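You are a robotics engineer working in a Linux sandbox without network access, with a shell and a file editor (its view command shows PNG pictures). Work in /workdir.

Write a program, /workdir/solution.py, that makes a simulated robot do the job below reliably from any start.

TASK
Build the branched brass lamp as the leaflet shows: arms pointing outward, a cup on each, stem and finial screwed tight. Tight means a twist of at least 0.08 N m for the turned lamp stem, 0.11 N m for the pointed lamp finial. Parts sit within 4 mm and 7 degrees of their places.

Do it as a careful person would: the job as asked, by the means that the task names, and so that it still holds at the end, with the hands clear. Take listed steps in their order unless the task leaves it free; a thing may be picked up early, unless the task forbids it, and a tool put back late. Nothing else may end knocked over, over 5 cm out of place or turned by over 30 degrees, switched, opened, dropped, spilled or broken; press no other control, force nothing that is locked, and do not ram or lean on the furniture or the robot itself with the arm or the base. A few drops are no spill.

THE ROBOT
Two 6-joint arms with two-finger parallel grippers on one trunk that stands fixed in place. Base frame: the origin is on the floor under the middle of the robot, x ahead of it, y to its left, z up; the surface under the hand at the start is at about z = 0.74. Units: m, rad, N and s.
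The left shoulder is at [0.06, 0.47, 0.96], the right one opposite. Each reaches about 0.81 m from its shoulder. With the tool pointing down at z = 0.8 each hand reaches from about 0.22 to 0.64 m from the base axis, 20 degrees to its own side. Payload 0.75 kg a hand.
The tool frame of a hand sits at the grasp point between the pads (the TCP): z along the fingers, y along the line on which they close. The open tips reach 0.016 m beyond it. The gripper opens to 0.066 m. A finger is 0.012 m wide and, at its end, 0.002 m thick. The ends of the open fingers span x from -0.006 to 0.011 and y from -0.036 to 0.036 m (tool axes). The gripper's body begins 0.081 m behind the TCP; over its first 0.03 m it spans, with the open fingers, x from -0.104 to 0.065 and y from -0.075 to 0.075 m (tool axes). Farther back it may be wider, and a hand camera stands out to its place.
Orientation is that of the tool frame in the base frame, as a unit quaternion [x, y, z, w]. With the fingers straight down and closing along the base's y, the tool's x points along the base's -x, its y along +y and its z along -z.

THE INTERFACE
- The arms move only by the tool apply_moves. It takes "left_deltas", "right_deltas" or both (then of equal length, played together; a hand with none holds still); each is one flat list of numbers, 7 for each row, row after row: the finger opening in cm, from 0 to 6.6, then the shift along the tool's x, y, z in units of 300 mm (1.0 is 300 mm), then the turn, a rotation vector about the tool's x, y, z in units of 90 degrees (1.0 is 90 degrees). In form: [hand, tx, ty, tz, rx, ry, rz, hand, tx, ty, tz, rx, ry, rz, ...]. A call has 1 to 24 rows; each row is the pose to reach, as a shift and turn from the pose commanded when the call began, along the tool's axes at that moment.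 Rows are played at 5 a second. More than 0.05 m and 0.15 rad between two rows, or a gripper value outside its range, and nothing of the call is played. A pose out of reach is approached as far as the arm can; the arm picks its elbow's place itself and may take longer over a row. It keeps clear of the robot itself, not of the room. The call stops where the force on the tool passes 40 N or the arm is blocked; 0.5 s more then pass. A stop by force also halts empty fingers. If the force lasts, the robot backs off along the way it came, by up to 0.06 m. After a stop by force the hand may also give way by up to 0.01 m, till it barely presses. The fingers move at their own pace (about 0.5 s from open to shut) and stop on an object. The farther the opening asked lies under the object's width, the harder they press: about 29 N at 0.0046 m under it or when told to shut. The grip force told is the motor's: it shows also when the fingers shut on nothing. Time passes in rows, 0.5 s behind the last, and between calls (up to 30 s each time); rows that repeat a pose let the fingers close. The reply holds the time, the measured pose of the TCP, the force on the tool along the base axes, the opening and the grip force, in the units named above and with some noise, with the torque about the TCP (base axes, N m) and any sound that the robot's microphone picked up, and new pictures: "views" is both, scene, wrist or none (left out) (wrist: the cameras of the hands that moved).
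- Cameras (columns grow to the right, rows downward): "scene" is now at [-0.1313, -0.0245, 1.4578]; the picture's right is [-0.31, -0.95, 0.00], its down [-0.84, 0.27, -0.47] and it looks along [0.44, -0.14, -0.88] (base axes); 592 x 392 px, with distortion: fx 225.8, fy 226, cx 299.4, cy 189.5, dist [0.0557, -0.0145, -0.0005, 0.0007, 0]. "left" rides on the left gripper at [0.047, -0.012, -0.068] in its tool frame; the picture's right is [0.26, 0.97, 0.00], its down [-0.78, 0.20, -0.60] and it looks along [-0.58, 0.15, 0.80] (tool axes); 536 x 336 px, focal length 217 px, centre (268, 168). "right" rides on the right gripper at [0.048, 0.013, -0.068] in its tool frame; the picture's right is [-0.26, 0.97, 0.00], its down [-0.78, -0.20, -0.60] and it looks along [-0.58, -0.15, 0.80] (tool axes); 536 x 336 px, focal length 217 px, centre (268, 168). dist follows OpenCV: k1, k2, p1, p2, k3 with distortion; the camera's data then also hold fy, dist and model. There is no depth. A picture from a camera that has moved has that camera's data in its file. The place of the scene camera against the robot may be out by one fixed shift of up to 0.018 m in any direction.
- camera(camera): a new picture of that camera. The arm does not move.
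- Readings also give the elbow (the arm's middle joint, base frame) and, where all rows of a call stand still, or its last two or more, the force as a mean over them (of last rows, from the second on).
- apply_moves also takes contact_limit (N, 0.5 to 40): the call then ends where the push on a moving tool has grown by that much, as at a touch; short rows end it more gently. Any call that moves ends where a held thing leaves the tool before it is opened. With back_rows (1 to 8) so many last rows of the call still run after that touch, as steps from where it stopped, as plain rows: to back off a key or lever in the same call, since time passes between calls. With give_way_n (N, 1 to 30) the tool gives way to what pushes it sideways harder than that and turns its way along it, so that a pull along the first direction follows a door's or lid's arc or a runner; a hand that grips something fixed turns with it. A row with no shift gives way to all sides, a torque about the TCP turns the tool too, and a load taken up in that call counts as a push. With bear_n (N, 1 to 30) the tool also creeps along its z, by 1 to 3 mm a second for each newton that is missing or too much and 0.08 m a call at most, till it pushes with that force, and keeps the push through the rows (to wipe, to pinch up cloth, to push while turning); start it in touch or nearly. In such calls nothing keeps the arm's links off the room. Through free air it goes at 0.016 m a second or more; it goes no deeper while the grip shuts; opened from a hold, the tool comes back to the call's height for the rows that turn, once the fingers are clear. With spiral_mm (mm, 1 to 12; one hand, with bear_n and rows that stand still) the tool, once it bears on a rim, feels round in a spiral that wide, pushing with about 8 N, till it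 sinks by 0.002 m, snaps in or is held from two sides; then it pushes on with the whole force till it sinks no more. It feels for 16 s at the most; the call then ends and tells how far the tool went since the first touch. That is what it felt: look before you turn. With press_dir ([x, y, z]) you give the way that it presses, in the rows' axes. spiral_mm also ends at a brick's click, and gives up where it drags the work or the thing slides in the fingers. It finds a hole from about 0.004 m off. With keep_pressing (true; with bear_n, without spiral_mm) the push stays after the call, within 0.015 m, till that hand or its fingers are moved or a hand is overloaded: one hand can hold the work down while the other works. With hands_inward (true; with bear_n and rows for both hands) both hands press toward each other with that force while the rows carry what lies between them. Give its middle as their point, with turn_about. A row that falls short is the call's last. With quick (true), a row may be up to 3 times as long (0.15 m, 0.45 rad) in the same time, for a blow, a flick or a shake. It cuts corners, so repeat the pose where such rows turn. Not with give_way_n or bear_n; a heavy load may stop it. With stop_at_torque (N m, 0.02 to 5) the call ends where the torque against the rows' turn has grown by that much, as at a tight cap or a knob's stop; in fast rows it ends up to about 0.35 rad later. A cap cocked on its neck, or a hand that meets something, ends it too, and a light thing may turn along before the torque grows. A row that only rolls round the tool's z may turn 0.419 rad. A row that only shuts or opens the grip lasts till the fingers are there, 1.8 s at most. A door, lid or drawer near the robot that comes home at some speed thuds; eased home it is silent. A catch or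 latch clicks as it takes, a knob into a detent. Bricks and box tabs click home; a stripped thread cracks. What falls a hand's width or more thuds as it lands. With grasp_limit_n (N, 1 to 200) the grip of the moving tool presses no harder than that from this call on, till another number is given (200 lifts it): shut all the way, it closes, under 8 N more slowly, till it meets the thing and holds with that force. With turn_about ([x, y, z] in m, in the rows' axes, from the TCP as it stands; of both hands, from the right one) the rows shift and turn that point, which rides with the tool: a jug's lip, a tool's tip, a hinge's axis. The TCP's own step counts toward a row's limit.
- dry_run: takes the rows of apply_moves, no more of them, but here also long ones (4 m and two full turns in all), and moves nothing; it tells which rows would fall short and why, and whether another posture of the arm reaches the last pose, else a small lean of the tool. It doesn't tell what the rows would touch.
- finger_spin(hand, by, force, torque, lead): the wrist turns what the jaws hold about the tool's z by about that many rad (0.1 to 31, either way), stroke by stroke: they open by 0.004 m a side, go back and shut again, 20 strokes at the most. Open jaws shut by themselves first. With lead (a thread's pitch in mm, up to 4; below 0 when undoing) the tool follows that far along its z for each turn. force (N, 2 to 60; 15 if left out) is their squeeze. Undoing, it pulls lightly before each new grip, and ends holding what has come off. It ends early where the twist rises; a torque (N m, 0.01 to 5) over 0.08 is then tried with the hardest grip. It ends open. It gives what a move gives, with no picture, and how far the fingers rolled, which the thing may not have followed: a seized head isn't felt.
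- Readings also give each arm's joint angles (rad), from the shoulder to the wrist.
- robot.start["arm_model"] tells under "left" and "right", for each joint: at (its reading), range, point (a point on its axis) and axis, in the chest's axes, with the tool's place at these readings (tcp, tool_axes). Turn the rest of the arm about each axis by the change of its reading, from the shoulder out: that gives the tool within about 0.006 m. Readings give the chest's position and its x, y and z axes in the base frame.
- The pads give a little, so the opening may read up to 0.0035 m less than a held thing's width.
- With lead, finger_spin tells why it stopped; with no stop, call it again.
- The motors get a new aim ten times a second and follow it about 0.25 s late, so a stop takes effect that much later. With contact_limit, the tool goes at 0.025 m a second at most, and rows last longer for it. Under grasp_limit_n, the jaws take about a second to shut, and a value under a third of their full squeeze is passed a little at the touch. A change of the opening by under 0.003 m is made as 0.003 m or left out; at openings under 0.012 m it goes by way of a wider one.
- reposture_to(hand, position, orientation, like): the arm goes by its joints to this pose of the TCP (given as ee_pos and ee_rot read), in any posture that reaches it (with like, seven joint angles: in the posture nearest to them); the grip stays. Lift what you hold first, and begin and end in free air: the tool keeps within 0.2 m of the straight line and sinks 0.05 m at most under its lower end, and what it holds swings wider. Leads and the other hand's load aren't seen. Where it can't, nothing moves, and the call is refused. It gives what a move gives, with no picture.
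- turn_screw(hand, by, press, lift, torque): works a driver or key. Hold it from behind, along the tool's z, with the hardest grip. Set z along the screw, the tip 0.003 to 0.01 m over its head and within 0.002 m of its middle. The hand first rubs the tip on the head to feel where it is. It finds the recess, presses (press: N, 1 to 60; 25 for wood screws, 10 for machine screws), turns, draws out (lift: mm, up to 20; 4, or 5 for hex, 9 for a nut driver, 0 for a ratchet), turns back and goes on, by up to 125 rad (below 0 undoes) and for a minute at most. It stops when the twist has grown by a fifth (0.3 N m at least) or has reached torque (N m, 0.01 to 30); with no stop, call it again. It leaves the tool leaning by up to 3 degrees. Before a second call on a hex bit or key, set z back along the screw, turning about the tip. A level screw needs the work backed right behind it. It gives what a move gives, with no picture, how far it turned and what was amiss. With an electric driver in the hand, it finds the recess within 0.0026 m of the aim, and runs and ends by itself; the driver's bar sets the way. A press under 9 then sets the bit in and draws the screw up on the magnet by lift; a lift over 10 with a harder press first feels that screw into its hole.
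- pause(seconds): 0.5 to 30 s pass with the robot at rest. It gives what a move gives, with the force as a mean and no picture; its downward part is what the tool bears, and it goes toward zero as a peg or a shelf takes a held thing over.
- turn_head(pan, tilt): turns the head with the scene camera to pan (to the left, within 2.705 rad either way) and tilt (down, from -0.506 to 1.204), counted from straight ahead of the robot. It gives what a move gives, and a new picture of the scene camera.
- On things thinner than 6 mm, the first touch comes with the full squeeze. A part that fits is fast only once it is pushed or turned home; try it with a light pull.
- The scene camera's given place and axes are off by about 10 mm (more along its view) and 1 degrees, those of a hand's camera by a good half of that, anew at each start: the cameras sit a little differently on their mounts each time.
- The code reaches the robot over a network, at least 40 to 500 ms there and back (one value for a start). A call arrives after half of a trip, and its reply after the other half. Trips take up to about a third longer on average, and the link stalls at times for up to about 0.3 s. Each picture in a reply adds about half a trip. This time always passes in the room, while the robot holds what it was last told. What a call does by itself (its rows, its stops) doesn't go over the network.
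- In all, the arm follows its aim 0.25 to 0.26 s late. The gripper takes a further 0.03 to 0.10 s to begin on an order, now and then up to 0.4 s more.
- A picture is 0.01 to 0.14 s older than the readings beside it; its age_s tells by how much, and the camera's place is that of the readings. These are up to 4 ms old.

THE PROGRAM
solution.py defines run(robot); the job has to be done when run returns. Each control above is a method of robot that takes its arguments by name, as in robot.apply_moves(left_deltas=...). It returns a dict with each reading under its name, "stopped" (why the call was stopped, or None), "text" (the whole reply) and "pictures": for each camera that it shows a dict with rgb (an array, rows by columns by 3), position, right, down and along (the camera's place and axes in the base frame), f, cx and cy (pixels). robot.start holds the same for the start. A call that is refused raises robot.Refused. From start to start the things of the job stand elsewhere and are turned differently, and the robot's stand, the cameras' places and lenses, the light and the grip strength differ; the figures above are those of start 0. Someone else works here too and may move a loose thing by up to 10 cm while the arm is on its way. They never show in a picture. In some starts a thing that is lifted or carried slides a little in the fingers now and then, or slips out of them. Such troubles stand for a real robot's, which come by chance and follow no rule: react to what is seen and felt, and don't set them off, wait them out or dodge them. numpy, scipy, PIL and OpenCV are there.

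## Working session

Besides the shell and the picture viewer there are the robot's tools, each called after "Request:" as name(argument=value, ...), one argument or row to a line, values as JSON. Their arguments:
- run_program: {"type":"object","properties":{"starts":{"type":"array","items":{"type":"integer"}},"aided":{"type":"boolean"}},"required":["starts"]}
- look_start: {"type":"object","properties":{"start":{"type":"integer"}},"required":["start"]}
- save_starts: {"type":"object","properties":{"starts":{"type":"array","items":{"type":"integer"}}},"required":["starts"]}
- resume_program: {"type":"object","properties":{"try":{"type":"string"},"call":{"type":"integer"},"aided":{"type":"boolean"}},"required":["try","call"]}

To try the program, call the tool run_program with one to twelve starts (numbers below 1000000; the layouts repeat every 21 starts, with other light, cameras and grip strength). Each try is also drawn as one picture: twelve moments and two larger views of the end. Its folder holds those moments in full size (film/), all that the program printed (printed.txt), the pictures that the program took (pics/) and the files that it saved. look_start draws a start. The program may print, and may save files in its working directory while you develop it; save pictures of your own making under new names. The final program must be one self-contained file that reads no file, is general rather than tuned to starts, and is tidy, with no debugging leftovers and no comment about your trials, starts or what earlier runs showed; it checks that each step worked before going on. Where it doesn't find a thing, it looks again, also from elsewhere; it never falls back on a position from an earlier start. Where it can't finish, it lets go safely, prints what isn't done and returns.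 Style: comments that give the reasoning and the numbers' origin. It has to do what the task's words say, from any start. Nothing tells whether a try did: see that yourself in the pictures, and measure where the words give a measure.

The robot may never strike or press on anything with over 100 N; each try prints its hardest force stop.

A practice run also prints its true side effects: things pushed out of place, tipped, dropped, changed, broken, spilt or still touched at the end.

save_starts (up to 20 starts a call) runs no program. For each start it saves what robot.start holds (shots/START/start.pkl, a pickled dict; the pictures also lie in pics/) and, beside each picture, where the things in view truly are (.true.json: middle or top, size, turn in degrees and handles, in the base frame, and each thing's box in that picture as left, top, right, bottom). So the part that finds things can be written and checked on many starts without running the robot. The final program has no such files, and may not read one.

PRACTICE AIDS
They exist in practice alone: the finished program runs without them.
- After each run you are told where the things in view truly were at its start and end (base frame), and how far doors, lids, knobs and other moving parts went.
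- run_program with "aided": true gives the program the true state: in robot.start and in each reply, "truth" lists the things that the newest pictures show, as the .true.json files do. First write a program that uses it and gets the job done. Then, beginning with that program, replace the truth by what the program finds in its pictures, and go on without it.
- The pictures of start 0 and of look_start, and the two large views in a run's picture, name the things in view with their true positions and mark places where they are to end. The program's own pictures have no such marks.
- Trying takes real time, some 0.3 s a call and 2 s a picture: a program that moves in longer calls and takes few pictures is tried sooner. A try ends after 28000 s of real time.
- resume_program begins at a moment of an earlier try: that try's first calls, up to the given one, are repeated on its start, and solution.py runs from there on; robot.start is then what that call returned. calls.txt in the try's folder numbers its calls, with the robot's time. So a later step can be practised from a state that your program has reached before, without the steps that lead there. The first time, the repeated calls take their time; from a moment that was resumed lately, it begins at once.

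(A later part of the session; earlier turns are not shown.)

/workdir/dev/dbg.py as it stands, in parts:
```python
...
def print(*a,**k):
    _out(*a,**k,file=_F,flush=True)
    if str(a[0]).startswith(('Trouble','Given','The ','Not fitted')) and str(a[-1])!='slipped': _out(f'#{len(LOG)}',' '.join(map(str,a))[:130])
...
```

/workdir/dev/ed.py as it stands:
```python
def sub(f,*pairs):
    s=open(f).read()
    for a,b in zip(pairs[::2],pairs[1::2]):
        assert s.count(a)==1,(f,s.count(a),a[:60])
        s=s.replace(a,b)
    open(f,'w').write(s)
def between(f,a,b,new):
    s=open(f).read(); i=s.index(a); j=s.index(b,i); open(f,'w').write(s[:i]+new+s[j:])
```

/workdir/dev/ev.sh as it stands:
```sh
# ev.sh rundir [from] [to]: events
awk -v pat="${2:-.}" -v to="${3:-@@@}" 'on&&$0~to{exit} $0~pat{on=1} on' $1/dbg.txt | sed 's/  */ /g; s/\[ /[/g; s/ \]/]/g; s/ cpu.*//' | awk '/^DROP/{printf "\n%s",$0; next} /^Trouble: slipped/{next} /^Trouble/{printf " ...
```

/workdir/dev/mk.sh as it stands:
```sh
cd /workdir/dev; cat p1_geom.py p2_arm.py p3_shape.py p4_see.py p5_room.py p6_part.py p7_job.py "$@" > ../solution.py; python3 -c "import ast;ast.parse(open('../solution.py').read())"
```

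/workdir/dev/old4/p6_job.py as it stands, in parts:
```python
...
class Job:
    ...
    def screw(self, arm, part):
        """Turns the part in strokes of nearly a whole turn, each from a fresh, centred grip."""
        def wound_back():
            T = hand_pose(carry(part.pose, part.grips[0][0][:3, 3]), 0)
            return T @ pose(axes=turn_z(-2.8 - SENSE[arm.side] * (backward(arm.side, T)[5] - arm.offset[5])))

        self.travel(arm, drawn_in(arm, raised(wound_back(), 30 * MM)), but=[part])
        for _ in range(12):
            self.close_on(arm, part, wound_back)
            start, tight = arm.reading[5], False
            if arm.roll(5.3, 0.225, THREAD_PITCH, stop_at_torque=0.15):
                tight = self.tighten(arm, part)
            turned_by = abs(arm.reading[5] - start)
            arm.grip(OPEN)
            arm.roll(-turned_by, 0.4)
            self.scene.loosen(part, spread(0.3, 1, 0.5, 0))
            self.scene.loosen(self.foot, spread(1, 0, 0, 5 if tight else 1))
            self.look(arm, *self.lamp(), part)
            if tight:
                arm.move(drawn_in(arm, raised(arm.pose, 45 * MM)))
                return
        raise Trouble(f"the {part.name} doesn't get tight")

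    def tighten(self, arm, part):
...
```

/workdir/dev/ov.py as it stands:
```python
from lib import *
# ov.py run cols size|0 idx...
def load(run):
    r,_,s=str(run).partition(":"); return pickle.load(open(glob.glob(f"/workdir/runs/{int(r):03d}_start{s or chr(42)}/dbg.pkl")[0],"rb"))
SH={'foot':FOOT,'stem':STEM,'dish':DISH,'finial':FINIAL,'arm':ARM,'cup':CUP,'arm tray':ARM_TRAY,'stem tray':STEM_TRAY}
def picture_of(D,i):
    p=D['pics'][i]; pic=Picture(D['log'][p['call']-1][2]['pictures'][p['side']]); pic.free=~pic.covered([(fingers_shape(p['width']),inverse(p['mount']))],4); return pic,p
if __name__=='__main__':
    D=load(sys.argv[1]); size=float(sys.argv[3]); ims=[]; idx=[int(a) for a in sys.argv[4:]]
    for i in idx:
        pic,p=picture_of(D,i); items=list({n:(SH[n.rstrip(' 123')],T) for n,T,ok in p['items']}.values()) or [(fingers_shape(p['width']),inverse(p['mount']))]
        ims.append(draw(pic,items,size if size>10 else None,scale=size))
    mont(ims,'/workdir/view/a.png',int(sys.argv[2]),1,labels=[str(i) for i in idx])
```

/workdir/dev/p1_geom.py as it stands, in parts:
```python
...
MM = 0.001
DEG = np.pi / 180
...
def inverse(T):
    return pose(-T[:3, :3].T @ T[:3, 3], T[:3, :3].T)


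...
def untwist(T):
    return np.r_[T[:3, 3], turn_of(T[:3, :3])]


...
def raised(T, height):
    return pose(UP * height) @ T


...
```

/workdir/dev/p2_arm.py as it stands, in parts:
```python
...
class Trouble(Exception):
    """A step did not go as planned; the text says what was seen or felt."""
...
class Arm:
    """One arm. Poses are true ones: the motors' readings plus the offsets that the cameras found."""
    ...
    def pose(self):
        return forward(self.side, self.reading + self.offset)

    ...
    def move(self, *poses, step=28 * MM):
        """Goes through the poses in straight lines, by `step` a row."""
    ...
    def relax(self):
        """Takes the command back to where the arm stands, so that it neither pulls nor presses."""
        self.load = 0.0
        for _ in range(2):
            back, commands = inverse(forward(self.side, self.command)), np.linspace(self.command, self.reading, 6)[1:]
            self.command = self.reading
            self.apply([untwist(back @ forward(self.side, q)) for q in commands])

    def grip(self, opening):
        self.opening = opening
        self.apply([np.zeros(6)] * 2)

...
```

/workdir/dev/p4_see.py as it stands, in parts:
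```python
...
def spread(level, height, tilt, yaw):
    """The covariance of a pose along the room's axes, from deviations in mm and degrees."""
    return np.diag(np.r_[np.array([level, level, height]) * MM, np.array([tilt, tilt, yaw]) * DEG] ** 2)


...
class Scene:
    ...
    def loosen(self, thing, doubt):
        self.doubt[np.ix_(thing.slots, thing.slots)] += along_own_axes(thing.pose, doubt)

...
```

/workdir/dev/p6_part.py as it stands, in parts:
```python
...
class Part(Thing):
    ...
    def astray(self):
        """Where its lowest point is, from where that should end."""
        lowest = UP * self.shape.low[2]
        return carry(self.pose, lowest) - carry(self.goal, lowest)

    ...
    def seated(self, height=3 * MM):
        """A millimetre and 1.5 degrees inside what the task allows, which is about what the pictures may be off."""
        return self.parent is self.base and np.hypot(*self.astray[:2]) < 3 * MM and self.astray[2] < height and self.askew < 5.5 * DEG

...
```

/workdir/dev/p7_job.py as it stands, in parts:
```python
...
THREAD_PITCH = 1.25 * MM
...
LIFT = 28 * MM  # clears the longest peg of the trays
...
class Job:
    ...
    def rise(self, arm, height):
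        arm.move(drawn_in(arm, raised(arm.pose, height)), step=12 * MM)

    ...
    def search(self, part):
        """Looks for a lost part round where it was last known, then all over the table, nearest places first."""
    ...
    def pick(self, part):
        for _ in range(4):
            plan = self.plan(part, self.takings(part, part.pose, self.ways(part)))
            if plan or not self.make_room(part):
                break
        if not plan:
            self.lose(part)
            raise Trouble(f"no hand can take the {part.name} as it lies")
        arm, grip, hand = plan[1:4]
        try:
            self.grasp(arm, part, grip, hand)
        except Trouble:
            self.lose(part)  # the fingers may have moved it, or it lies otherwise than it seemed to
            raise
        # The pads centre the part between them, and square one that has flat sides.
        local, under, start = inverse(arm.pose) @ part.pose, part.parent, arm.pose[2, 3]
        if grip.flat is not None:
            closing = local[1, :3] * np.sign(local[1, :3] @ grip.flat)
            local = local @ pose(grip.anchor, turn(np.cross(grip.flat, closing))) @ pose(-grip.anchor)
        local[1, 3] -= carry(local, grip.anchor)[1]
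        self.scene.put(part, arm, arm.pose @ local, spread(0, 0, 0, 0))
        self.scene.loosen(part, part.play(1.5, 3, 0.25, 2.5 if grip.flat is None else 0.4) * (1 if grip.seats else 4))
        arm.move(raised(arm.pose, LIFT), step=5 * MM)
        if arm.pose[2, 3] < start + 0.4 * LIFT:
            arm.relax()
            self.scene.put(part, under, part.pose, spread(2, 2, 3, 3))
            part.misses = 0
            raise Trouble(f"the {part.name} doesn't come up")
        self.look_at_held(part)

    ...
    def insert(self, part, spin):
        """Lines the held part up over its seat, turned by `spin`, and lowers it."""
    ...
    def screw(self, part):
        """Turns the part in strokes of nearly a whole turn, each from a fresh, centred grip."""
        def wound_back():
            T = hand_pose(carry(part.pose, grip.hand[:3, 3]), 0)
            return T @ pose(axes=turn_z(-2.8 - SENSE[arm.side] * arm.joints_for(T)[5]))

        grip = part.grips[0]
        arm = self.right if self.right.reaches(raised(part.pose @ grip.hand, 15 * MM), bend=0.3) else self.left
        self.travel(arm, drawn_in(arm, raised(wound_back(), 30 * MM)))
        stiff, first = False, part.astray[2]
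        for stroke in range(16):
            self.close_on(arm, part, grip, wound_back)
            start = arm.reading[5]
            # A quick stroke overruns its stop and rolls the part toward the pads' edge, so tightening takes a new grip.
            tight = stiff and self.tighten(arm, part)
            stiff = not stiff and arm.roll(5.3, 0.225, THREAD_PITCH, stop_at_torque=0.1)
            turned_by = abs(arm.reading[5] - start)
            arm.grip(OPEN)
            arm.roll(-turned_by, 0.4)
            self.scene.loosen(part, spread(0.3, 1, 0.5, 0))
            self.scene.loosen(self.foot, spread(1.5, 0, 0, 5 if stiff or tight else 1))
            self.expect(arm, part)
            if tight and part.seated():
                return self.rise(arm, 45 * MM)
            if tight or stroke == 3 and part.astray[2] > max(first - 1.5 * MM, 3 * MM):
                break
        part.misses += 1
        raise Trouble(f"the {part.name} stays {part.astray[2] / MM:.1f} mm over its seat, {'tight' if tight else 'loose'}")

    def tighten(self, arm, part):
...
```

```bash
cd /workdir/dev; cat p2_arm.py
```

```text
# ----------------------------------------------------------------------------
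# Moving the arms
# ----------------------------------------------------------------------------

class Trouble(Exception):
    """A step did not go as planned; the text says what was seen or felt."""


class Impasse(Exception):
    """Trying again would not help."""


class Link:
    """Passes calls to the robot and keeps the newest readings."""

    def __init__(self, robot):
        self.robot = robot
        self.note(robot.start)

    def note(self, reply):
        self.reply, self.joints = reply, {side: read_joints(reply, side) for side in SHOULDER}

    def call(self, name, **arguments):
        try:
            reply = getattr(self.robot, name)(**arguments)
        except self.robot.Refused as refusal:
            raise Trouble(f"{name} was refused: {refusal}")
        if "left_ee_pos" in reply:
            self.note(reply)
        return reply


OPEN = 66 * MM

# A moving joint trails its command by its friction over its stiffness (rad, measured on both arms).
# Commands lead by that much, or a lift would first swing sideways until the shoulder breaks loose.
TRAIL = np.array([2.2, 14.0, 7.5, 3.5, 3.0, 3.0]) * 1e-3
STIFFNESS = np.array([110, 110, 110, 40, 40, 40])  # N m per rad, from the force readings under load


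class Arm:
    """One arm. Poses are true ones: the motors' readings plus the offsets that the cameras found."""

    def __init__(self, link, side):
        self.link, self.side = link, side
        self.offset, self.flex = np.zeros(6), np.zeros(6)  # the flex is part of the offset
        self.command = self.last_seen = self.reading  # the robot doesn't tell its command, so it is tracked here
        self.opening = OPEN
        self.load = 0.0  # the weight that the hand is to bear while it drags something heavy
        shot = link.reply["pictures"][side]
        axes = Rotation.from_matrix(np.transpose([shot["right"], shot["down"], shot["along"]])).as_matrix()
        self.mount = inverse(self.pose) @ pose(shot["position"], axes)

    @property
    def reading(self):
        return self.link.joints[self.side]

    @property
    def pose(self):
        return forward(self.side, self.reading + self.offset)

    @property
    def width(self):
        return self.link.reply[self.side + "_gripper_width"]

    @property
    def push(self):
        """The upward force on the tool, with the joints' friction in it."""
        return self.link.reply[self.side + "_ft_force"][2]

    @property
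    def blocked(self):
        """Whether the tool bears on something: in free air the upward reading stays under about 7 N."""
        return self.push > 12

    @property
    def twist(self):
        """The torque against a clockwise turn of an upright hand, with about 0.05 N m of friction in it."""
        return self.link.reply[self.side + "_wrist_torque"][2]

    def sag(self, q):
        return jacobian(self.side, q)[:3].T @ forward(self.side, q)[2, :3] * self.load / STIFFNESS

    def joints_for(self, T):
        q = backward(self.side, T)
        if q is None or (q - self.offset < JOINT_LOW + 0.03).any() or (q - self.offset > JOINT_HIGH - 0.03).any():
            raise Trouble(f"the {self.side} hand can't reach {np.round(T[:3, 3], 3)}")
        return q - self.offset

    def reaches(self, *poses, bend=0.45):
        """Whether all poses are reached with a bent elbow and wrist; stretched, the arm is hard to steer."""
        try:
            return all(q[2] > bend + 0.2 and q[4] > 0.3 and abs(q[3]) < 2.3 for q in map(self.joints_for, poses))
        except Trouble:
            return False

    def line(self, start, end, step):
        """Joint angles along a straight line; the wrist rolls the way round that its range allows."""
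        qa, qb = backward(self.side, start), self.joints_for(end) + self.offset
        roll = SENSE[self.side] * (qb[5] - qa[5])
        roll *= abs(roll) > 1.5
        shift = end[:3, 3] - start[:3, 3]
        swing = turn_of(start[:3, :3].T @ end[:3, :3] @ turn_z(-roll))
        n = int(max(np.linalg.norm(shift) / step, (np.linalg.norm(swing) + abs(roll)) / min(0.11, 8 * step))) + 1
        path = [self.joints_for(pose(start[:3, 3] + shift * f, start[:3, :3] @ turn(swing * f) @ turn_z(roll * f)))
                for f in np.arange(1, n + 1) / n]
        if min(q[4] for q in path) < 0.15 or abs(np.diff(path, axis=0)).max(initial=0) > 1:
            raise Trouble(f"the {self.side} wrist would have to flip")
        return path

    def apply(self, rows, **options):
        deltas = [float(x) for row in rows for x in (self.opening * 100, *row[:3] / 0.3, *row[3:] / (np.pi / 2))]
        return self.link.call("apply_moves", **{self.side + "_deltas": deltas}, **options)

    def follow(self, path, **options):
        """Plays a path of joint angles, and learns from where the arm ends where its command must lie."""
        start = before = self.reading
        slack, way, commands = np.zeros(6), np.zeros(6), []
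        for q in path:
            # A joint is pushed only once its path has gone 2 mrad that way.
            slack = np.clip(slack + q - before, -0.002, 0.002)
            way = np.where(abs(slack) > 0.0019, np.sign(slack), way)
            last, command = commands[-1] if commands else self.command, q + way * TRAIL + (self.sag(q) if self.load else 0)
            # Rows stay under the robot's limits of 0.05 m and 0.15 rad.
            step = untwist(inverse(forward(self.side, last)) @ forward(self.side, command))
            n = int(max(np.linalg.norm(step[:3]) / 0.045, np.linalg.norm(step[3:]) / 0.14, abs(command - last).max() / 0.2)) + 1
            commands += list(np.linspace(last, command, n + 1)[1:])
            before = q
        for first in range(0, len(commands), 24):
            back = inverse(forward(self.side, self.command))
            part = commands[first:first + 24]
            reply = self.apply([untwist(back @ forward(self.side, q)) for q in part], **options)
            if reply["stopped"]:
                self.command = self.reading
                return reply["stopped"]
            self.command = part[-1]
        if not self.load and not self.blocked:
            lead = self.command - self.reading
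            moved = (way != 0) & (abs(self.reading - start) + np.ptp(path, axis=0) > 0.008)
            self.command = self.command - 0.8 * (lead - np.where(moved, way * TRAIL, np.clip(lead, -TRAIL, TRAIL)))
        return None

    def move(self, *poses, step=28 * MM):
        """Goes through the poses in straight lines, by `step` a row."""
        path, at = [], self.pose
        for T in poses:
            path += self.line(at, T, step)
            at = T
        stopped = self.follow(path)
        if stopped:
            raise Trouble(f"the {self.side} arm was stopped: {stopped}")

    def settle(self, goal, rise=15 * MM, within=0.8 * MM, tries=4):
        """Comes to rest at the goal. Small corrections drown in stick and slip, so each try
        backs off by `rise` and runs in again, with every joint coming from the same side."""
        q = self.joints_for(goal)
        away = self.joints_for(raised(goal, rise)) - q
        away[[0, 3, 5]] = 0.008, -0.012, 0.012  # shoulder and forearm come from opposite sides, so their creep cancels
        away[1:3] = np.minimum(away[1:3], -0.012)  # a joint that hardly moved would stick anywhere within its friction
        for _ in range(tries):
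            start = forward(self.side, q + away + self.offset)
            stopped = self.follow(self.line(self.pose, start, 15 * MM) + [q + away * f**1.5 for f in (*np.linspace(1, 0, 12), 0)])
            if stopped:
                raise Trouble(f"the {self.side} arm was stopped: {stopped}")
            miss = self.pose[:3, 3] - goal[:3, 3]
            if np.hypot(*miss[:2]) < within and abs(miss[2]) < 2.5 * within or self.blocked:
                break

    def creep(self, shift):
        """Goes on slowly from a descent. The joints are pushed that way already, so the command just moves along."""
        step = self.joints_for(pose(shift) @ self.pose) - self.reading
        n = min(int(np.linalg.norm(shift) / (0.6 * MM)) + 2, 22)
        back = inverse(forward(self.side, self.command))
        stopped = self.apply([untwist(back @ forward(self.side, self.command + step * min(k / n, 1))) for k in range(1, n + 2)])["stopped"]
        self.command = self.reading if stopped else self.command + step

    def relax(self):
        """Takes the command back to where the arm stands, so that it neither pulls nor presses."""
        self.load = 0.0
        for _ in range(2):
            back, commands = inverse(forward(self.side, self.command)), np.linspace(self.command, self.reading, 6)[1:]
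            self.command = self.reading
            self.apply([untwist(back @ forward(self.side, q)) for q in commands])

    def grip(self, opening):
        self.opening = opening
        self.apply([np.zeros(6)] * 2)

    def roll(self, by, rate, pitch=0.0, **options):
        """Rolls the wrist alone, by `rate` a row, sinking by `pitch` for each turn. Tells whether it was stopped."""
        n = int(abs(by) / rate) + 1
        rows = [np.array([0, 0, pitch * a / (2 * np.pi), 0, 0, a]) for a in by * np.arange(1, n + 1) / n]
        if self.apply(rows, **options)["stopped"]:
            self.command = self.reading
            return True
        sunk = backward(self.side, forward(self.side, self.command) @ pose(rows[-1][:3]))
        self.command = np.r_[sunk[:5], self.command[5] + SENSE[self.side] * by]
        return False

    def snap(self):
        """A picture with its readings; the still row lets the arm stop creeping first."""
        return self.apply([np.zeros(6)], views="wrist")["pictures"][self.side]
```

```bash
cd /workdir/dev; sed -n '/^class Part/,$p' p6_part.py; python3 - <<'E'
import glob,re
# height error of stem/finial (relative to the foot) at the end of screwing, and lift forces
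import numpy as np
out={'stem':[], 'finial':[]}; lifts=[]
for f in sorted(glob.glob('/workdir/runs/04[12]_start*/dbg.txt')):
    L=open(f).read().split('\n')
    for i,l in enumerate(L):
        m=re.match(r'== #\d+ screw (\w+)',l)
        if m:
            z=[];n=0
            for k in L[i+1:]:
                if k.startswith('=='): break
                s=re.search(r'check '+m[1]+r' ok.*SEAT\[([^\]]*)\]',k)
                if s: z.append(float(s[1].split()[2]))
                if 'tighten' in k: n+=1
            if z: out[m[1]].append((z[0],z[-1]))
        if re.match(r'== #\d+ deliver',l):
            for k in L[i-1:i-4:-1]:
                s=re.search(r'F\[([^\]]*)\]',k)
                if s: lifts.append(float(s[1].split(',')[2])); break
for k,v in out.items(): print(k,v)
print(np.sort(lifts)[:20])
E
```

```text
class Part(Thing):
    """It belongs on `base` at `seat`, and first meets its peg or socket `entry` mm above that; from `caught` on
    it can't miss any more. `rests` are turns (rotation vectors, degrees) in which it may be laid on the table."""

    def __init__(self, name, shape, grips, waists=(), base=None, seat=None, entry=0, caught=0, rests=(), tight=None):
        super().__init__(name, shape)
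        self.grips, self.waists, self.base, self.seat, self.tight = grips, waists, base, seat, tight
        self.entry, self.caught, self.rests = entry * MM, caught * MM, [turn(np.array(rest) * DEG) for rest in rests]
        self.target = seat  # the seat that it is on its way to
        self.grip = self.last = self.slot = None  # how it is held, where it was last known, its place in the kit
        self.misses = 0  # how often it didn't go on in the present grip
        self.failed = []  # the anchors at which the fingers have missed it

    @property
    def goal(self):
        return self.base.pose @ self.target

    @property
    def astray(self):
        """Where its lowest point is, from where that should end."""
        lowest = UP * self.shape.low[2]
        return carry(self.pose, lowest) - carry(self.goal, lowest)

    @property
    def askew(self):
        off = inverse(self.goal) @ self.pose
        return np.arccos(np.clip(off[2, 2], -1, 1)) if self.shape.round else np.linalg.norm(turn_of(off[:3, :3]))

    def seated(self, height=3 * MM):
        """A millimetre and 1.5 degrees inside what the task allows, which is about what the pictures may be off."""
        return self.parent is self.base and np.hypot(*self.astray[:2]) < 3 * MM and self.astray[2] < height and self.askew < 5.5 * DEG

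    def play(self, slide, swing, aside, skew):
        """The doubt about a held part, which slides along the pads and swings about the line on which they close
        (mm, degrees); it can hardly move aside or askew."""
        doubt = np.diag(np.r_[np.array([slide, aside, slide]) * MM, np.array([skew, swing, skew]) * DEG] ** 2)
        lever = adjoint(pose(carry(self.parent.pose, [0, 0, 10 * MM]) - self.place, self.parent.pose[:3, :3]))
        return lever @ doubt @ lever.T

    def turns(self, T):
        """A round part is the same at any turn about its axis; if it lies, the first has its y level."""
        level = np.arctan2(T[2, 1], T[2, 0])
        return [T @ upright([0, 0, 0], level + a * DEG) for a in ALL_ROUND] if self.shape.round else [T]


def cheapest(options):
    return min(filter(None, options), key=lambda option: option[0], default=None)


def stance(H):
    """Costs are counted in degrees of lean, with steep ones weighing more. The hand can't point up or close up and down."""
    lean = np.arccos(np.clip(-H[2, 2], -1, 1)) / DEG
    return lean / 2 + (lean / 20) ** 2 + 20 * abs(H[2, 1]) if lean < 78 and abs(H[2, 1]) < 0.55 else np.inf


def best_pose(arm, hand, poses, rise, room, firm=None):
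    """Of a part's poses, the best for a hand that sits on it at `hand` and comes from `rise` above: (cost, pose) or None.
    A rolled wrist adds a little to the cost, and a gap of under 10 mm much. If the room of the `firm` things is given,
    the tapering fingers may, as a last resort, brush a loose one aside by up to 4 mm."""
    def gap_in(room, T):
        return min(room.at(raised(T @ hand, height)) for height in (0, 12 * MM, rise))

    options, best = [], None
    for T in poses:
        H = T @ hand
        if stance(H) < np.inf and arm.reaches(H, raised(H, rise), bend=0.42):
            q = arm.joints_for(H)
            options.append((stance(H) + 2 * abs(q[5]) + 4 * max(0, abs(q[3]) - 1), T))
    for cost, T in sorted(options, key=lambda option: option[0]):
        if best and cost > best[0]:
            break
        gap = gap_in(room, T)
        if gap > 0.5 * MM or firm and gap > -4 * MM and gap_in(firm, T) > 0.5 * MM:
            best = cheapest([best, (cost + 0.3 * max(0, 10 - gap / MM) ** 2 + 25 * max(0, 3 - gap / MM), T)])
    return best
stem [(3.4, 0.1), (3.4, -0.0), (3.3, -0.2), (3.5, 0.0), (3.5, 0.1), (3.3, 0.1), (3.7, -0.1), (3.6, 0.2), (3.5, -0.1), (3.6, 0.0), (3.3, 0.2), (3.6, 0.2), (3.5, 0.1), (3.7, 0.1), (3.5, 0.4), (3.5, 0.2), (3.5, 0.0), (3.4, 0.1), (3.7, 0.2), (3.5, 0.2), (3.5, 0.2), (3.5, 0.3), (3.5, 0.1), (3.5, 0.0)]
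finial [(7.4, 0.1), (6.9, -0.3), (7.4, -0.6), (8.1, 0.4), (7.6, -0.4), (8.4, 2.3), (6.5, 0.0), (8.0, -0.4), (7.5, 0.6), (8.6, 0.1), (7.5, 1.4), (9.3, 6.7), (8.2, 1.4), (8.1, 0.1), (7.8, 0.8), (6.0, 0.2), (7.2, 0.3), (7.4, 0.4), (7.6, -0.3), (8.6, 0.3), (6.5, -0.7), (7.3, 1.4), (7.3, -0.0)]
[-21.2  -7.2  -7.1  -7.1  -7.   -6.9  -6.9  -6.8  -6.8  -6.7  -6.7  -6.7
  -6.6  -6.5  -6.5  -6.5  -6.5  -6.4  -6.4  -6.3]
```

```bash
cd /workdir/dev; cat > /tmp/e.py <<'E'
import sys; sys.path.insert(0,'/workdir/dev')
from ed import *
sub('p2_arm.py','''        """Whether the tool bears on something: in free air the upward reading stays under about 7 N."""
        return self.push > 12
''','''        """Whether the tool bears on something or pulls at it: in free air the reading stays within about 7 N."""
        return abs(self.push) > 12
''')
sub('p7_job.py','''        local, under, start = inverse(arm.pose) @ part.pose, part.parent, arm.pose[2, 3]
''','''        local, under, start = inverse(arm.pose) @ part.pose, part.parent, arm.pose
''','''        if arm.pose[2, 3] < start + 0.4 * LIFT:
            arm.relax()
''','''        if arm.pose[2, 3] < start[2, 3] + 0.4 * LIFT or arm.blocked:  # a part whose thread has caught would lift the lamp along
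            arm.move(start, step=3 * MM)
            arm.relax()
''','''            raise Trouble(f"the {part.name} doesn't come up")
''','''            raise Trouble(f"the {part.name} is fast")
''','''        """Turns the part in strokes of nearly a whole turn, each from a fresh, centred grip."""
''','''        """Turns the part in strokes of nearly a whole turn, each from a fresh, centred grip. The longer thread takes eight."""
''','''        stiff, first = False, part.astray[2]
        for stroke in range(16):
''','''        stiff = False
        for _ in range(14):
''','''            self.scene.loosen(part, spread(0.3, 1, 0.5, 0))
''','''            # From above, a millimetre of height hardly shows, so the thread's share is counted in.
            part.local = raised(part.local, -np.clip(part.astray[2], 0, THREAD_PITCH * turned_by / (2 * np.pi)))
            self.scene.loosen(part, spread(0.3, 1, 0.5, 0))
''','''            if tight and part.seated():
                return self.rise(arm, 45 * MM)
            if tight or stroke == 3 and part.astray[2] > max(first - 1.5 * MM, 3 * MM):
                break
        part.misses += 1
        raise Trouble(f"the {part.name} stays {part.astray[2] / MM:.1f} mm over its seat, {'tight' if tight else 'loose'}")
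''','''            if tight:
                return self.rise(arm, 45 * MM)
        part.misses += 1
        raise Trouble(f"the {part.name} doesn't get tight")
''')
E
python3 /tmp/e.py; cat > e19.py <<'E'
# harness: give up screwing once after two strokes, so that a caught part gets picked
_roll=Arm.roll; SEEN={}
_screw=Job.screw
def screw(s,part):
    STATE['part']=part; SEEN[part.name]=SEEN.get(part.name,0); return _screw(s,part)
Job.screw=screw
_close=Job.close_on
def close_on(s,arm,thing,grip,aim):
    if aim.__name__=='wound_back':
        SEEN[thing.name]+=1
        if SEEN[thing.name]==3:
            thing.misses+=1; raise Trouble('harness gives up screwing')
    return _close(s,arm,thing,grip,aim)
Job.close_on=close_on
E
sh mk.sh dbg.py e19.py; sh ev.sh ../runs/042_start45; sh ev.sh ../runs/042_start26;  sh ev.sh ../runs/042_start25; for s in 24 25 26 27 28 42 43 44 45 46 47; do awk '/insert dish/{on=1} on' ../runs/042_start$s/dbg.txt | head -8 | grep -E "pic|foot|stem" | sed 's/  */ /g; s/ d\[.*//; s/F\[.*//; s/check//' | tr -d '\n'; echo " lowers $(grep -c 'lower dish' ../runs/042_start$s/dbg.txt)"; done
```

```text
 slide#26 slide#43 {right cost12 grip1 7/6 S} screw#92 {left cost13 grip0 1/0 S} {left cost7 grip0 1/0 S} {left cost11 grip0 1/0 S} {left cost9 grip0 0/0 S} {left cost7 grip1 6/5 S} {left cost2 grip0 1/2 S} {left cost2 grip0 1/2 S} {right cost14 grip9 1/0 S} ( #443 apply_moves stopped in row 6 (right hand): the held th) !the right arm was stopped: stopped in row 6 (rig search#446 {right cost20 grip9 9/0 S} {right cost0 grip0 0/0 S} screw#552 slide#625 review#642
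 slide#26 slide#45 {right cost6 grip0 1/0 S} screw#99 {left cost12 grip0 1/0 S} {left cost7 grip0 1/0 S} {left cost11 grip0 0/0 S} {left cost5 grip0 0/1 S} {left cost2 grip0 0/1 S} {left cost3 grip0 1/1 S} {right cost14 grip9 1/0 S} ( #368 apply_moves stopped in row 1 (right hand): the held th) !the dish has slipped out of the fingers search#371 {right cost14 grip9 0/0 S} {right cost1 grip0 0/0 S} screw#460 slide#538 review#556
 slide#26 slide#42 {right cost6 grip0 1/0 S} screw#97 {left cost13 grip0 1/0 S} {left cost7 grip0 0/0 S} {left cost11 grip0 0/0 S} {left cost7 grip1 6/5 S} {left cost2 grip0 1/2 S} {left cost2 grip0 0/1 S} {right cost14 grip9 1/0 S} {right cost14 grip9 0/0 S} {right cost14 grip9 0/0 S} {right cost1 grip0 1/0 S} screw#527 slide#606 review#623
#428 pic150 r t1109 at[348.6 -26.3 971.4] w21.4   foot ok m0.85 n122  stem ok m0.93 n97 lowers 2
#369 pic132 r t779 at[350.8 -26.8 962.2] w20.4   foot ok m0.89 n83  stem ok m0.90 n103 lowers 6
#393 pic140 r t906 at[351.2 -35.2 965. ] w20.5   foot ok m0.95 n37  stem ok m0.92 n90 lowers 2
#356 pic130 r t748 at[358.5 -17.9 964.1] w20.4   foot ok m0.87 n78  stem ok m0.87 n96 lowers 2
#371 pic131 r t813 at[355.1 -26.2 963.9] w20.5   foot ok m0.84 n82  stem ok m0.85 n100 lowers 5
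#346 pic126 r t785 at[348.7 -32.3 967.4] w20.4   foot ok m0.86 n101  stem ok m0.89 n101 lowers 2
#372 pic132 r t805 at[354. -36. 962.8] w20.5   foot ok m0.90 n40  stem ok m0.86 n88 lowers 2
#393 pic139 r t954 at[350.1 -20.5 967.5] w21.4   foot ok m0.80 n91  stem ok m0.90 n103 lowers 3
#448 pic165 r t932 at[ 376. -151.8 906.9] w66.0   stem tray ok m0.62 n333 lowers 3
#382 pic136 r t930 at[350.6 -24.3 961. ] w21.1   foot ok m0.86 n102  stem ok m0.86 n106 lowers 2
#376 pic134 r t879 at[354.4 -24.5 960.3] w20.5   foot ok m0.90 n83  stem ok m0.86 n117 lowers 2
```

Request:
run_program(
  starts=[23,48],
  aided=true,
)

```text
start 23: the program ran to its end; ended at 1674 s after 790 calls; force stops 0; side effects: none; picture: runs/043_start23/film.png
truly, at the start (base frame, m): brass lamp foot middle [0.501, -0.017, 0.783], turned -114.0 degrees; curved lamp arm middle [0.586, 0.269, 0.773], turned -5.0 degrees; small lamp cup middle [0.487, 0.284, 0.76], turned -95.0 degrees; curved lamp arm middle [0.581, 0.214, 0.773], turned -5.0 degrees; small lamp cup middle [0.482, 0.222, 0.76], turned -95.0 degrees; curved lamp arm middle [0.577, 0.16, 0.773], turned -5.0 degrees; small lamp cup middle [0.477, 0.161, 0.76], turned -95.0 degrees; five-spout lamp dish middle [0.493, -0.259, 0.756], turned -71.0 degrees; turned lamp stem middle [0.575, -0.189, 0.795], turned -71.0 degrees; pointed lamp finial middle [0.6, -0.265, 0.772], turned -71.0 degrees; lamp arm tray middle [0.542, 0.217, 0.753], turned -95.0 degrees; lamp stem tray middle [0.532, -0.246, 0.748], turned -71.0 degrees
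truly, at the end (base frame, m): brass lamp foot middle [0.271, 0.031, 0.783], turned -87.0 degrees; curved lamp arm middle [0.245, -0.021, 0.821], turned -117.0 degrees; small lamp cup middle [0.232, -0.048, 0.849], turned -109.0 degrees; curved lamp arm middle [0.24, 0.08, 0.821], turned 123.0 degrees; small lamp cup middle [0.224, 0.105, 0.849], turned -108.0 degrees; curved lamp arm middle [0.33, 0.034, 0.821], turned 3.0 degrees; small lamp cup middle [0.359, 0.035, 0.849], turned -99.0 degrees; five-spout lamp dish middle [0.272, 0.031, 0.894], turned -29.0 degrees; turned lamp stem middle [0.271, 0.031, 0.866], turned -35.0 degrees; pointed lamp finial middle [0.271, 0.031, 0.932], turned -26.0 degrees; lamp stem tray middle [0.531, -0.247, 0.748], turned -71.0 degrees; lamp arm tray middle [0.536, 0.229, 0.753], turned -95.0 degrees
#123 Trouble: harness gives up screwing
#137 Trouble: the stem is fast
#150 Trouble: the stem is fast
#162 Trouble: the stem is fast
#175 Trouble: the stem is fast
#188 Trouble: the stem is fast
#201 Trouble: the stem is fast
#214 Trouble: the stem is fast
#226 Trouble: the stem is fast
#343 Trouble: the arm 1 wasn't where it was expected
#682 Trouble: harness gives up screwing
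#694 Trouble: the finial is fast
#790 The lamp is built.

start 48: the program ran to its end; ended at 556 s after 280 calls; force stops 0; side effects: none; picture: runs/043_start48/film.png
truly, at the start (base frame, m): brass lamp foot middle [0.471, -0.176, 0.783], turned -81.0 degrees; curved lamp arm middle [0.51, 0.132, 0.773], turned 8.0 degrees; small lamp cup middle [0.411, 0.124, 0.76], turned -82.0 degrees; curved lamp arm middle [0.518, 0.077, 0.773], turned 8.0 degrees; small lamp cup middle [0.419, 0.063, 0.76], turned -82.0 degrees; curved lamp arm middle [0.526, 0.023, 0.773], turned 8.0 degrees; small lamp cup middle [0.428, 0.002, 0.76], turned -82.0 degrees; five-spout lamp dish middle [0.446, -0.379, 0.756], turned -89.0 degrees; turned lamp stem middle [0.545, -0.337, 0.795], turned -89.0 degrees; pointed lamp finial middle [0.547, -0.417, 0.772], turned -89.0 degrees; lamp stem tray middle [0.488, -0.378, 0.748], turned -89.0 degrees; lamp arm tray middle [0.479, 0.072, 0.753], turned -82.0 degrees; branched lamp leaflet middle [0.74, -0.149, 0.873], turned -94.0 degrees
truly, at the end (base frame, m): brass lamp foot middle [0.265, -0.008, 0.783], turned -81.0 degrees; curved lamp arm middle [0.512, 0.221, 0.773], turned 3.0 degrees; small lamp cup middle [0.412, 0.223, 0.76], turned -87.0 degrees; curved lamp arm middle [0.514, 0.166, 0.773], turned 3.0 degrees; small lamp cup middle [0.415, 0.161, 0.76], turned -87.0 degrees; curved lamp arm middle [0.517, 0.111, 0.773], turned 3.0 degrees; small lamp cup middle [0.418, 0.1, 0.76], turned -87.0 degrees; five-spout lamp dish middle [0.445, -0.38, 0.756], turned -89.0 degrees; turned lamp stem middle [0.265, -0.008, 0.868], turned 33.0 degrees; pointed lamp finial middle [0.545, -0.417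, 0.772], turned -89.0 degrees; lamp stem tray middle [0.486, -0.379, 0.748], turned -89.0 degrees; lamp arm tray middle [0.475, 0.164, 0.753], turned -87.0 degrees; rosewood cloth box middle [0.517, 0.665, 0.768], turned -90.0 degrees
#106 Trouble: harness gives up screwing
#118 Trouble: the stem is fast
#130 Trouble: the stem is fast
#143 Trouble: the stem is fast
#159 Trouble: the stem is fast
#171 Trouble: the stem is fast
#184 Trouble: the stem is fast
#196 Trouble: the stem is fast
#209 Trouble: the stem is fast
#218 Trouble: the fingers closed to 11.5 mm on the stem
#249 Trouble: the fingers closed to 13.6 mm on the stem
#260 Trouble: the fingers closed to 14.0 mm on the stem
#267 Trouble: the fingers closed to 13.6 mm on the stem
#274 Given up, because the fingers closed to 13.3 mm on the stem.
#275 Trouble: the right arm was stopped: stopped in row 4 (right hand): the held thing left the tool; the commanded pose is now the mea
#280 Not fitted: stem, arm 1, arm 2, arm 3, cup 1, cup 2, cup 3, dish, finial
```

```bash
cd /workdir/dev; awk '/harness gives up/{on=1} on' ../runs/043_start48/dbg.txt | grep -E "^==|pic|stem |stopped|Trouble|foot|plan" | grep -v "NO m0.00" | sed 's/  */ /g; s/\[ /[/g' | sed 's/ d\[[^]]*\]//' | cut -c1-130 | head -44; sed -n '/def pick/,/def look_at_held/p' p7_job.py
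```

```text
Trouble: harness gives up screwing
== #108 pick stem cpu16
 plan 60 -> right cost5 grip0 open66 lean 0/0 to seat [288.5 10.1 816. ] tilt0 cpu0.1
#111 pic35 r t223 at[289.8 10.1 916.7] w66.0 F[-0.6, -1.6, -3.0] 
 check foot ok m0.87 n248 err[-6.4 -1.7 0.6] tilt 0 yaw-0
 check stem ok m0.83 n152 err[-6.4 -2.5 0.2] tilt 0 SEAT[-0.4 0.4 2.1][-0.4 0.1]
#113 pic36 r t228 at[289. 9.5 857.5] w66.0 F[0.2, 1.4, 3.2] 
 check foot ok m0.78 n339 err[-6.3 -1.8 0.6] tilt 0 yaw-0
 check stem ok m0.75 n257 err[-6.5 -2.3 0.1] tilt 0 SEAT[-0.2 0.4 2. ][-0.3 -0. ]
== #118 recover cpu17
Trouble: the stem is fast
== #121 pick stem cpu17
 plan 60 -> right cost6 grip0 open66 lean 1/0 to seat [288.6 10.2 816. ] tilt0 cpu0.1
#123 pic37 r t242 at[286.5 6.5 915.8] w66.0 F[-0.3, 0.1, -3.8] 
 check foot ok m0.82 n256 err[-2.5 6. 0.5] tilt 0 yaw-1
 check stem ok m0.84 n150 err[-3.3 3.7 1.3] tilt 0 SEAT[-0.8 0.8 3.3][-0.8 1.1]
#125 pic38 r t247 at[288.2 7.1 858.8] w66.0 F[1.4, 3.1, 2.7] 
 check foot ok m0.85 n346 err[-2.5 6.1 0.5] tilt 0 yaw-1
 check stem ok m0.79 n267 err[-3.1 4.5 0.5] tilt 0 SEAT[-0.6 0.6 2.5][-0.6 0.6]
== #130 recover cpu19
Trouble: the stem is fast
== #133 pick stem cpu19
 plan 60 -> right cost5 grip0 open66 lean 0/0 to seat [288.4 10.1 816. ] tilt0 cpu0.1
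#135 pic39 r t262 at[286.8 7.3 914.3] w66.0 F[-3.5, -7.7, -1.7] 
 check foot ok m0.80 n248 err[-0.6 11.1 0.5] tilt 0 yaw-2
 check stem ok m0.87 n157 err[-1.4 8.7 0.6] tilt 0 SEAT[-0.7 0.9 2.6][-0.8 1. ]
#138 pic40 r t270 at[287.8 7.6 858.2] w66.0 F[0.1, 0.7, 3.1] 
 check foot ok m0.85 n339 err[-0.6 11.1 0.5] tilt 0 yaw-2
 check stem ok m0.80 n277 err[-1.2 9.4 0.3] tilt 0 SEAT[-0.6 0.7 2.3][-0.5 0.6]
== #143 recover cpu21
Trouble: the stem is fast
== #146 pick stem cpu21
 plan 60 -> left cost5 grip0 open66 lean 0/0 to seat [288.3 10. 816. ] tilt0 cpu0.1
#149 pic41 l t292 at[286.9 10. 905.1] w66.0 F[-4.4, 8.0, -0.4] 
 check foot ok m0.76 n231 err[3. 14.8 0.5] tilt 0 yaw-1
 check stem ok m0.84 n161 err[2.6 13.5 -0.8] tilt 0 SEAT[-0.4 0.6 1.2][-0.5 0.2]
#152 pic42 l t301 at[286.5 9. 855.6] w66.0 F[-0.5, 0.9, 1.6] 
 check foot ok m0.90 n340 err[2.5 14.7 0.5] tilt 0 yaw-1
 check stem ok m0.85 n253 err[2.3 14.1 -0.9] tilt 0 SEAT[-0.1 0.1 1.1][-0.3 0.1]
#154 pic43 l t306 at[286.3 9.1 855.6] w66.0 F[1.3, -1.5, 1.4] 
 check foot ok m0.90 n343 err[2.4 14.7 0.5] tilt 0 yaw-1
 check stem ok m0.86 n257 err[2.3 14.2 -0.8] tilt 0 SEAT[-0. -0. 1.2][-0.3 0.1]
== #159 recover cpu24
Trouble: the stem is fast
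    def pick(self, part):
        for _ in range(4):
            plan = self.plan(part, self.takings(part, part.pose, self.ways(part)))
            if plan or not self.make_room(part):
                break
        if not plan:
            self.lose(part)
            raise Trouble(f"no hand can take the {part.name} as it lies")
        arm, grip, hand = plan[1:4]
        try:
            self.grasp(arm, part, grip, hand)
        except Trouble:
            self.lose(part)  # the fingers may have moved it, or it lies otherwise than it seemed to
            raise
        # The pads centre the part between them, and square one that has flat sides.
        local, under, start = inverse(arm.pose) @ part.pose, part.parent, arm.pose
        if grip.flat is not None:
            closing = local[1, :3] * np.sign(local[1, :3] @ grip.flat)
            local = local @ pose(grip.anchor, turn(np.cross(grip.flat, closing))) @ pose(-grip.anchor)
        local[1, 3] -= carry(local, grip.anchor)[1]
        self.scene.put(part, arm, arm.pose @ local, spread(0, 0, 0, 0))
        self.scene.loosen(part, part.play(1.5, 3, 0.25, 2.5 if grip.flat is None else 0.4) * (1 if grip.seats else 4))
        arm.move(raised(arm.pose, LIFT), step=5 * MM)
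        if arm.pose[2, 3] < start[2, 3] + 0.4 * LIFT or arm.blocked:  # a part whose thread has caught would lift the lamp along
            arm.move(start, step=3 * MM)
            arm.relax()
            self.scene.put(part, under, part.pose, spread(2, 2, 3, 3))
            part.misses = 0
            raise Trouble(f"the {part.name} is fast")
        self.look_at_held(part)

    def look_at_held(self, part, *others):
```

```bash
cd /workdir/dev; awk '/== #209 recover/{on=1} on' ../runs/043_start48/dbg.txt | grep -E "^==|stem |stopped|Trouble|plan|judged" | grep -v "NO m0.00\|tray" | sed 's/  */ /g; s/\[ /[/g' | sed 's/ d\[[^]]*\]//; s/cpu.*//' | cut -c1-130 | head -50; sed -n '/^STEM_GRIPS/,/^ARM_GRIPS/p' p6_part.py | head -24
```

```text
== #209 recover 
Trouble: the stem is fast
== #212 pick stem 
 plan 60 -> right cost5 grip0 open66 lean 0/0 to seat [286.6 10. 816. ] tilt0 
 check stem ok m0.81 n160 err[20.5 17.2 -1.2] tilt 0 SEAT[-0.6 0.5 0.8][-0.9 0.5]
 check stem ok m0.80 n312 err[20.2 17.6 -0.6] tilt 0 SEAT[-0.4 0.6 1.4][-0.5 0.3]
== #218 recover 
Trouble: the fingers closed to 11.5 mm on the stem
== #221 search stem 
 judged 0.92 at[257.5 -4.7 867.4] tilt0
 judged 0.91 at[257.4 -4.5 867.6] tilt0
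 judged 0.95 at[257.6 -4.7 867.3] tilt0
 judged 0.73 at[258.2 -5.3 835.3] tilt178
 judged 0.95 at[257.5 -4.6 867.5] tilt0
 judged 0.77 at[258.7 -5.5 835.1] tilt178
 judged 0.63 at[257.4 -4. 868. ] tilt0
 judged 0.54 at[258.5 -6.1 841.5] tilt3
 judged 0.43 at[260.9 -8. 862.8] tilt164
 judged 0.75 at[259.3 -6.1 834.5] tilt178
 judged 0.77 at[259.5 -6.3 834.2] tilt178
== #228 confirm stem 
 check stem ok m0.79 n117 err[18.5 11.6 0.3] tilt 0 SEAT[-0.1 0.5 2.2][-0.6 -0.6]
 check stem ok m0.86 n118 err[2.5 14.3 0.2] tilt 0 SEAT[-0.3 -0.1 2.1][-0.4 -0.2]
== #233 screw stem 
 check stem ok m0.86 n243 err[-2.4 -11.3 0.3] tilt 0 SEAT[-0.1 -0.1 2.3][-0.2 -0.2]
 check stem ok m0.78 n303 err[-2.9 -11.2 -0. ] tilt 0 SEAT[-0. -0.2 1.9][-0.2 -0.1]
 #242 apply_moves stopped in row 5 (right hand): the held thing left the tool; the comma stopped in row 5 (right hand): the held t
 check stem ok m0.79 n290 err[-2.9 -12.1 -0.3] tilt 0 SEAT[0.4 0.1 1.7][0.1 -0.1]
 check stem ok m0.78 n304 err[-2.7 -11.8 -0.5] tilt 0 SEAT[0.2 -0. 1.4][-0. 0.]
== #249 recover 
Trouble: the fingers closed to 13.6 mm on the stem
== #252 screw stem 
 check stem ok m0.83 n308 err[-2.9 -11.7 -0.6] tilt 0 SEAT[0.1 -0. 1.4][-0.1 0. ]
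 check stem ok m0.81 n305 err[-3. -11.6 -0.6] tilt 0 SEAT[0.1 -0.1 1.3][-0.1 0. ]
== #260 recover 
Trouble: the fingers closed to 14.0 mm on the stem
== #263 screw stem 
 check stem ok m0.81 n308 err[-2.1 -12.6 -0.6] tilt 0 SEAT[0.1 -0.1 1.3][-0.1 0. ]
== #267 recover 
Trouble: the fingers closed to 13.6 mm on the stem
== #270 screw stem 
 check stem ok m0.79 n306 err[-3.1 -11.5 -0.6] tilt 0 SEAT[0.1 -0.1 1.3][-0.1 0. ]
 #275 apply_moves stopped in row 4 (right hand): the held thing left the tool; the comma stopped in row 4 (right hand): the held t
== #275 recover 
Trouble: the right arm was stopped: stopped in row 4 (right hand): the held thing left the tool; the commanded pose is now the mea
STEM_GRIPS = grips((0, 0, 35), 25, (0, 0, 5), SLIGHT) + grips((0, 0, 35), 25, (2.5, 0, 10), STEEP, seats=False)
FINIAL_GRIPS = grips((0, 0, 27), 23, (0, 0, 2), SLIGHT) + grips((0, 0, 27), 23, (2.5, 0, 11), STEEP, seats=False)
DISH_GRIPS = grips((0, 0, 16), 21.5, (0, 0, 9), SLIGHT)
CUP_GRIPS = (grips((0, 0, 29), 48, (2, 0, 7), SLIGHT) + grips((0, 0, 27), 48, (2, 0, 9), STEEP[:6], seats=False)
             + grips((0, 0, 2), 26.5, (2.5, 0, 10), both_ways(135, 180), seats=False, openings=[40]))  # one that is upside down
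ARM_GRIPS = (
```

```bash
cd /workdir/dev; cat > t20.py <<'E'
from ov import *
np.set_printoptions(precision=1,suppress=True,linewidth=170)
for run in sys.argv[1:]:
    D=load(run); print(run)
    for side in ('right','left'):
        P=[(i,p) for i,p in enumerate(D['pics']) if p['side']==side]; M=P[0][1]['mount']
        print(' ',side,' '.join(f"{i}:{untwist(inverse(M)@p['mount'])[:3]*1e3}" for i,p in P[len(P)//7::len(P)//7]),untwist(inverse(M)@P[-1][1]['mount'])[3:]/DEG)
    del D
E
python3 t20.py 43:48 43:23 42:26 42:45 42:23 42:24 | sed 's/  */ /g; s/\[ /[/g'
```

```text
43:48
 right 16:[0.3 0.3 0.1] 23:[0.3 0.4 0.1] 30:[0.3 0.4 0.1] 37:[0.2 0.7 -0. ] 49:[0.1 5.5 7.8] 59:[2.5 10.3 13.6] 66:[2.9 10.1 12.7] [0.8 -0.2 -0.2]
 left 8:[-0. 0. -0.] 10:[-0.1 0.3 -0. ] 12:[-0.2 0.3 0. ] 14:[-0.2 0.3 0.1] 42:[0.6 -0.4 -1. ] 44:[0.8 -0.5 -1.7] 54:[0.7 0.4 0.3] 56:[0.1 0.7 0.2] [0.3 -0.1 0. ]
43:23
 right 25:[0.3 0.3 0.1] 57:[0.8 1.1 1.4] 99:[-0. 1.2 -0.5] 187:[0. 1.6 -0.1] 203:[-0. 1.5 -0.3] 219:[0.1 1.4 -0.1] 235:[-0.1 1.2 -1. ] [0.8 -0.2 -0.1]
 left 48:[-2.5 5.4 9.7] 73:[-4.8 7.6 9.4] 117:[-2.6 5.8 4.7] 135:[-1.7 4.4 3.5] 153:[-0.6 2.9 1.4] 171:[-0.6 2.7 1.1] [0.7 0.2 -0.1]
42:26
 right 23:[0.4 0.2 0.1] 36:[0.5 0.5 0.3] 134:[0.5 0.6 0.1] 147:[0.3 0.4 0.3] 160:[0.5 0.3 -0.2] 173:[0.3 0.4 -0.2] 186:[0.3 0.4 -0.1] [0.7 -0.3 -0.1]
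 left 48:[-0.2 0.6 0.3] 62:[-0.2 0.8 0.4] 76:[-0.3 1.1 0.4] 90:[-0.3 1.2 0.5] 104:[-0.3 1.1 0.5] 118:[-0.4 1.1 0.4] [0.8 0.2 0.1]
42:45
 right 23:[0.2 0.3 0.1] 37:[0.3 0.6 0.2] 172:[0.3 0.4 0.3] 186:[-0. 0.5 -0.4] 200:[0.2 0.5 -0.9] 214:[0.1 0.5 -0.5] [0.6 -0.2 -0.1]
 left 51:[-0.1 0.6 0.3] 70:[-0.1 0.7 0.3] 89:[-0.1 0.8 0.7] 108:[-0.1 0.8 0.7] 127:[-0. 0.8 0.7] 146:[-0. 0.6 0.9] [0.9 0.2 0.1]
42:23
 right 22:[0.3 0.3 0.1] 35:[0.4 0.6 0.2] 135:[0.3 0.7 0.2] 148:[0.3 0.7 0.2] 161:[0.4 0.6 0.2] 174:[0.3 0.6 0.2] 187:[0.3 0.7 0. ] [0.6 -0.2 -0.1]
 left 48:[-0.1 0.5 0.1] 61:[-0.1 0.7 0.2] 74:[-0.1 0.8 0.4] 87:[0.1 1.2 0.1] 100:[0.2 1.1 0. ] 113:[0.2 1.1 0.1] 126:[0.2 1.1 -0.1] [0.7 -0.1 0.1]
42:24
 right 21:[0.2 0.3 0.1] 33:[0.2 0.3 0.1] 148:[-0. 0.5 0.1] 160:[-0.1 0.4 0.2] 172:[-0.1 0.4 0.2] 184:[-0. 0.4 0.4] 200:[-0. 0.4 0.4] [0.4 -0. -0.1]
 left 51:[-0.3 0.4 0.4] 67:[-0.1 0.8 0.6] 83:[-0.4 0.8 0.7] 99:[-0.4 0.8 0.7] 115:[-0.3 0.8 0.6] 131:[-0.3 0.8 0.6] 196:[-0.2 0.7 0.5] [0.6 0.2 0.1]
```

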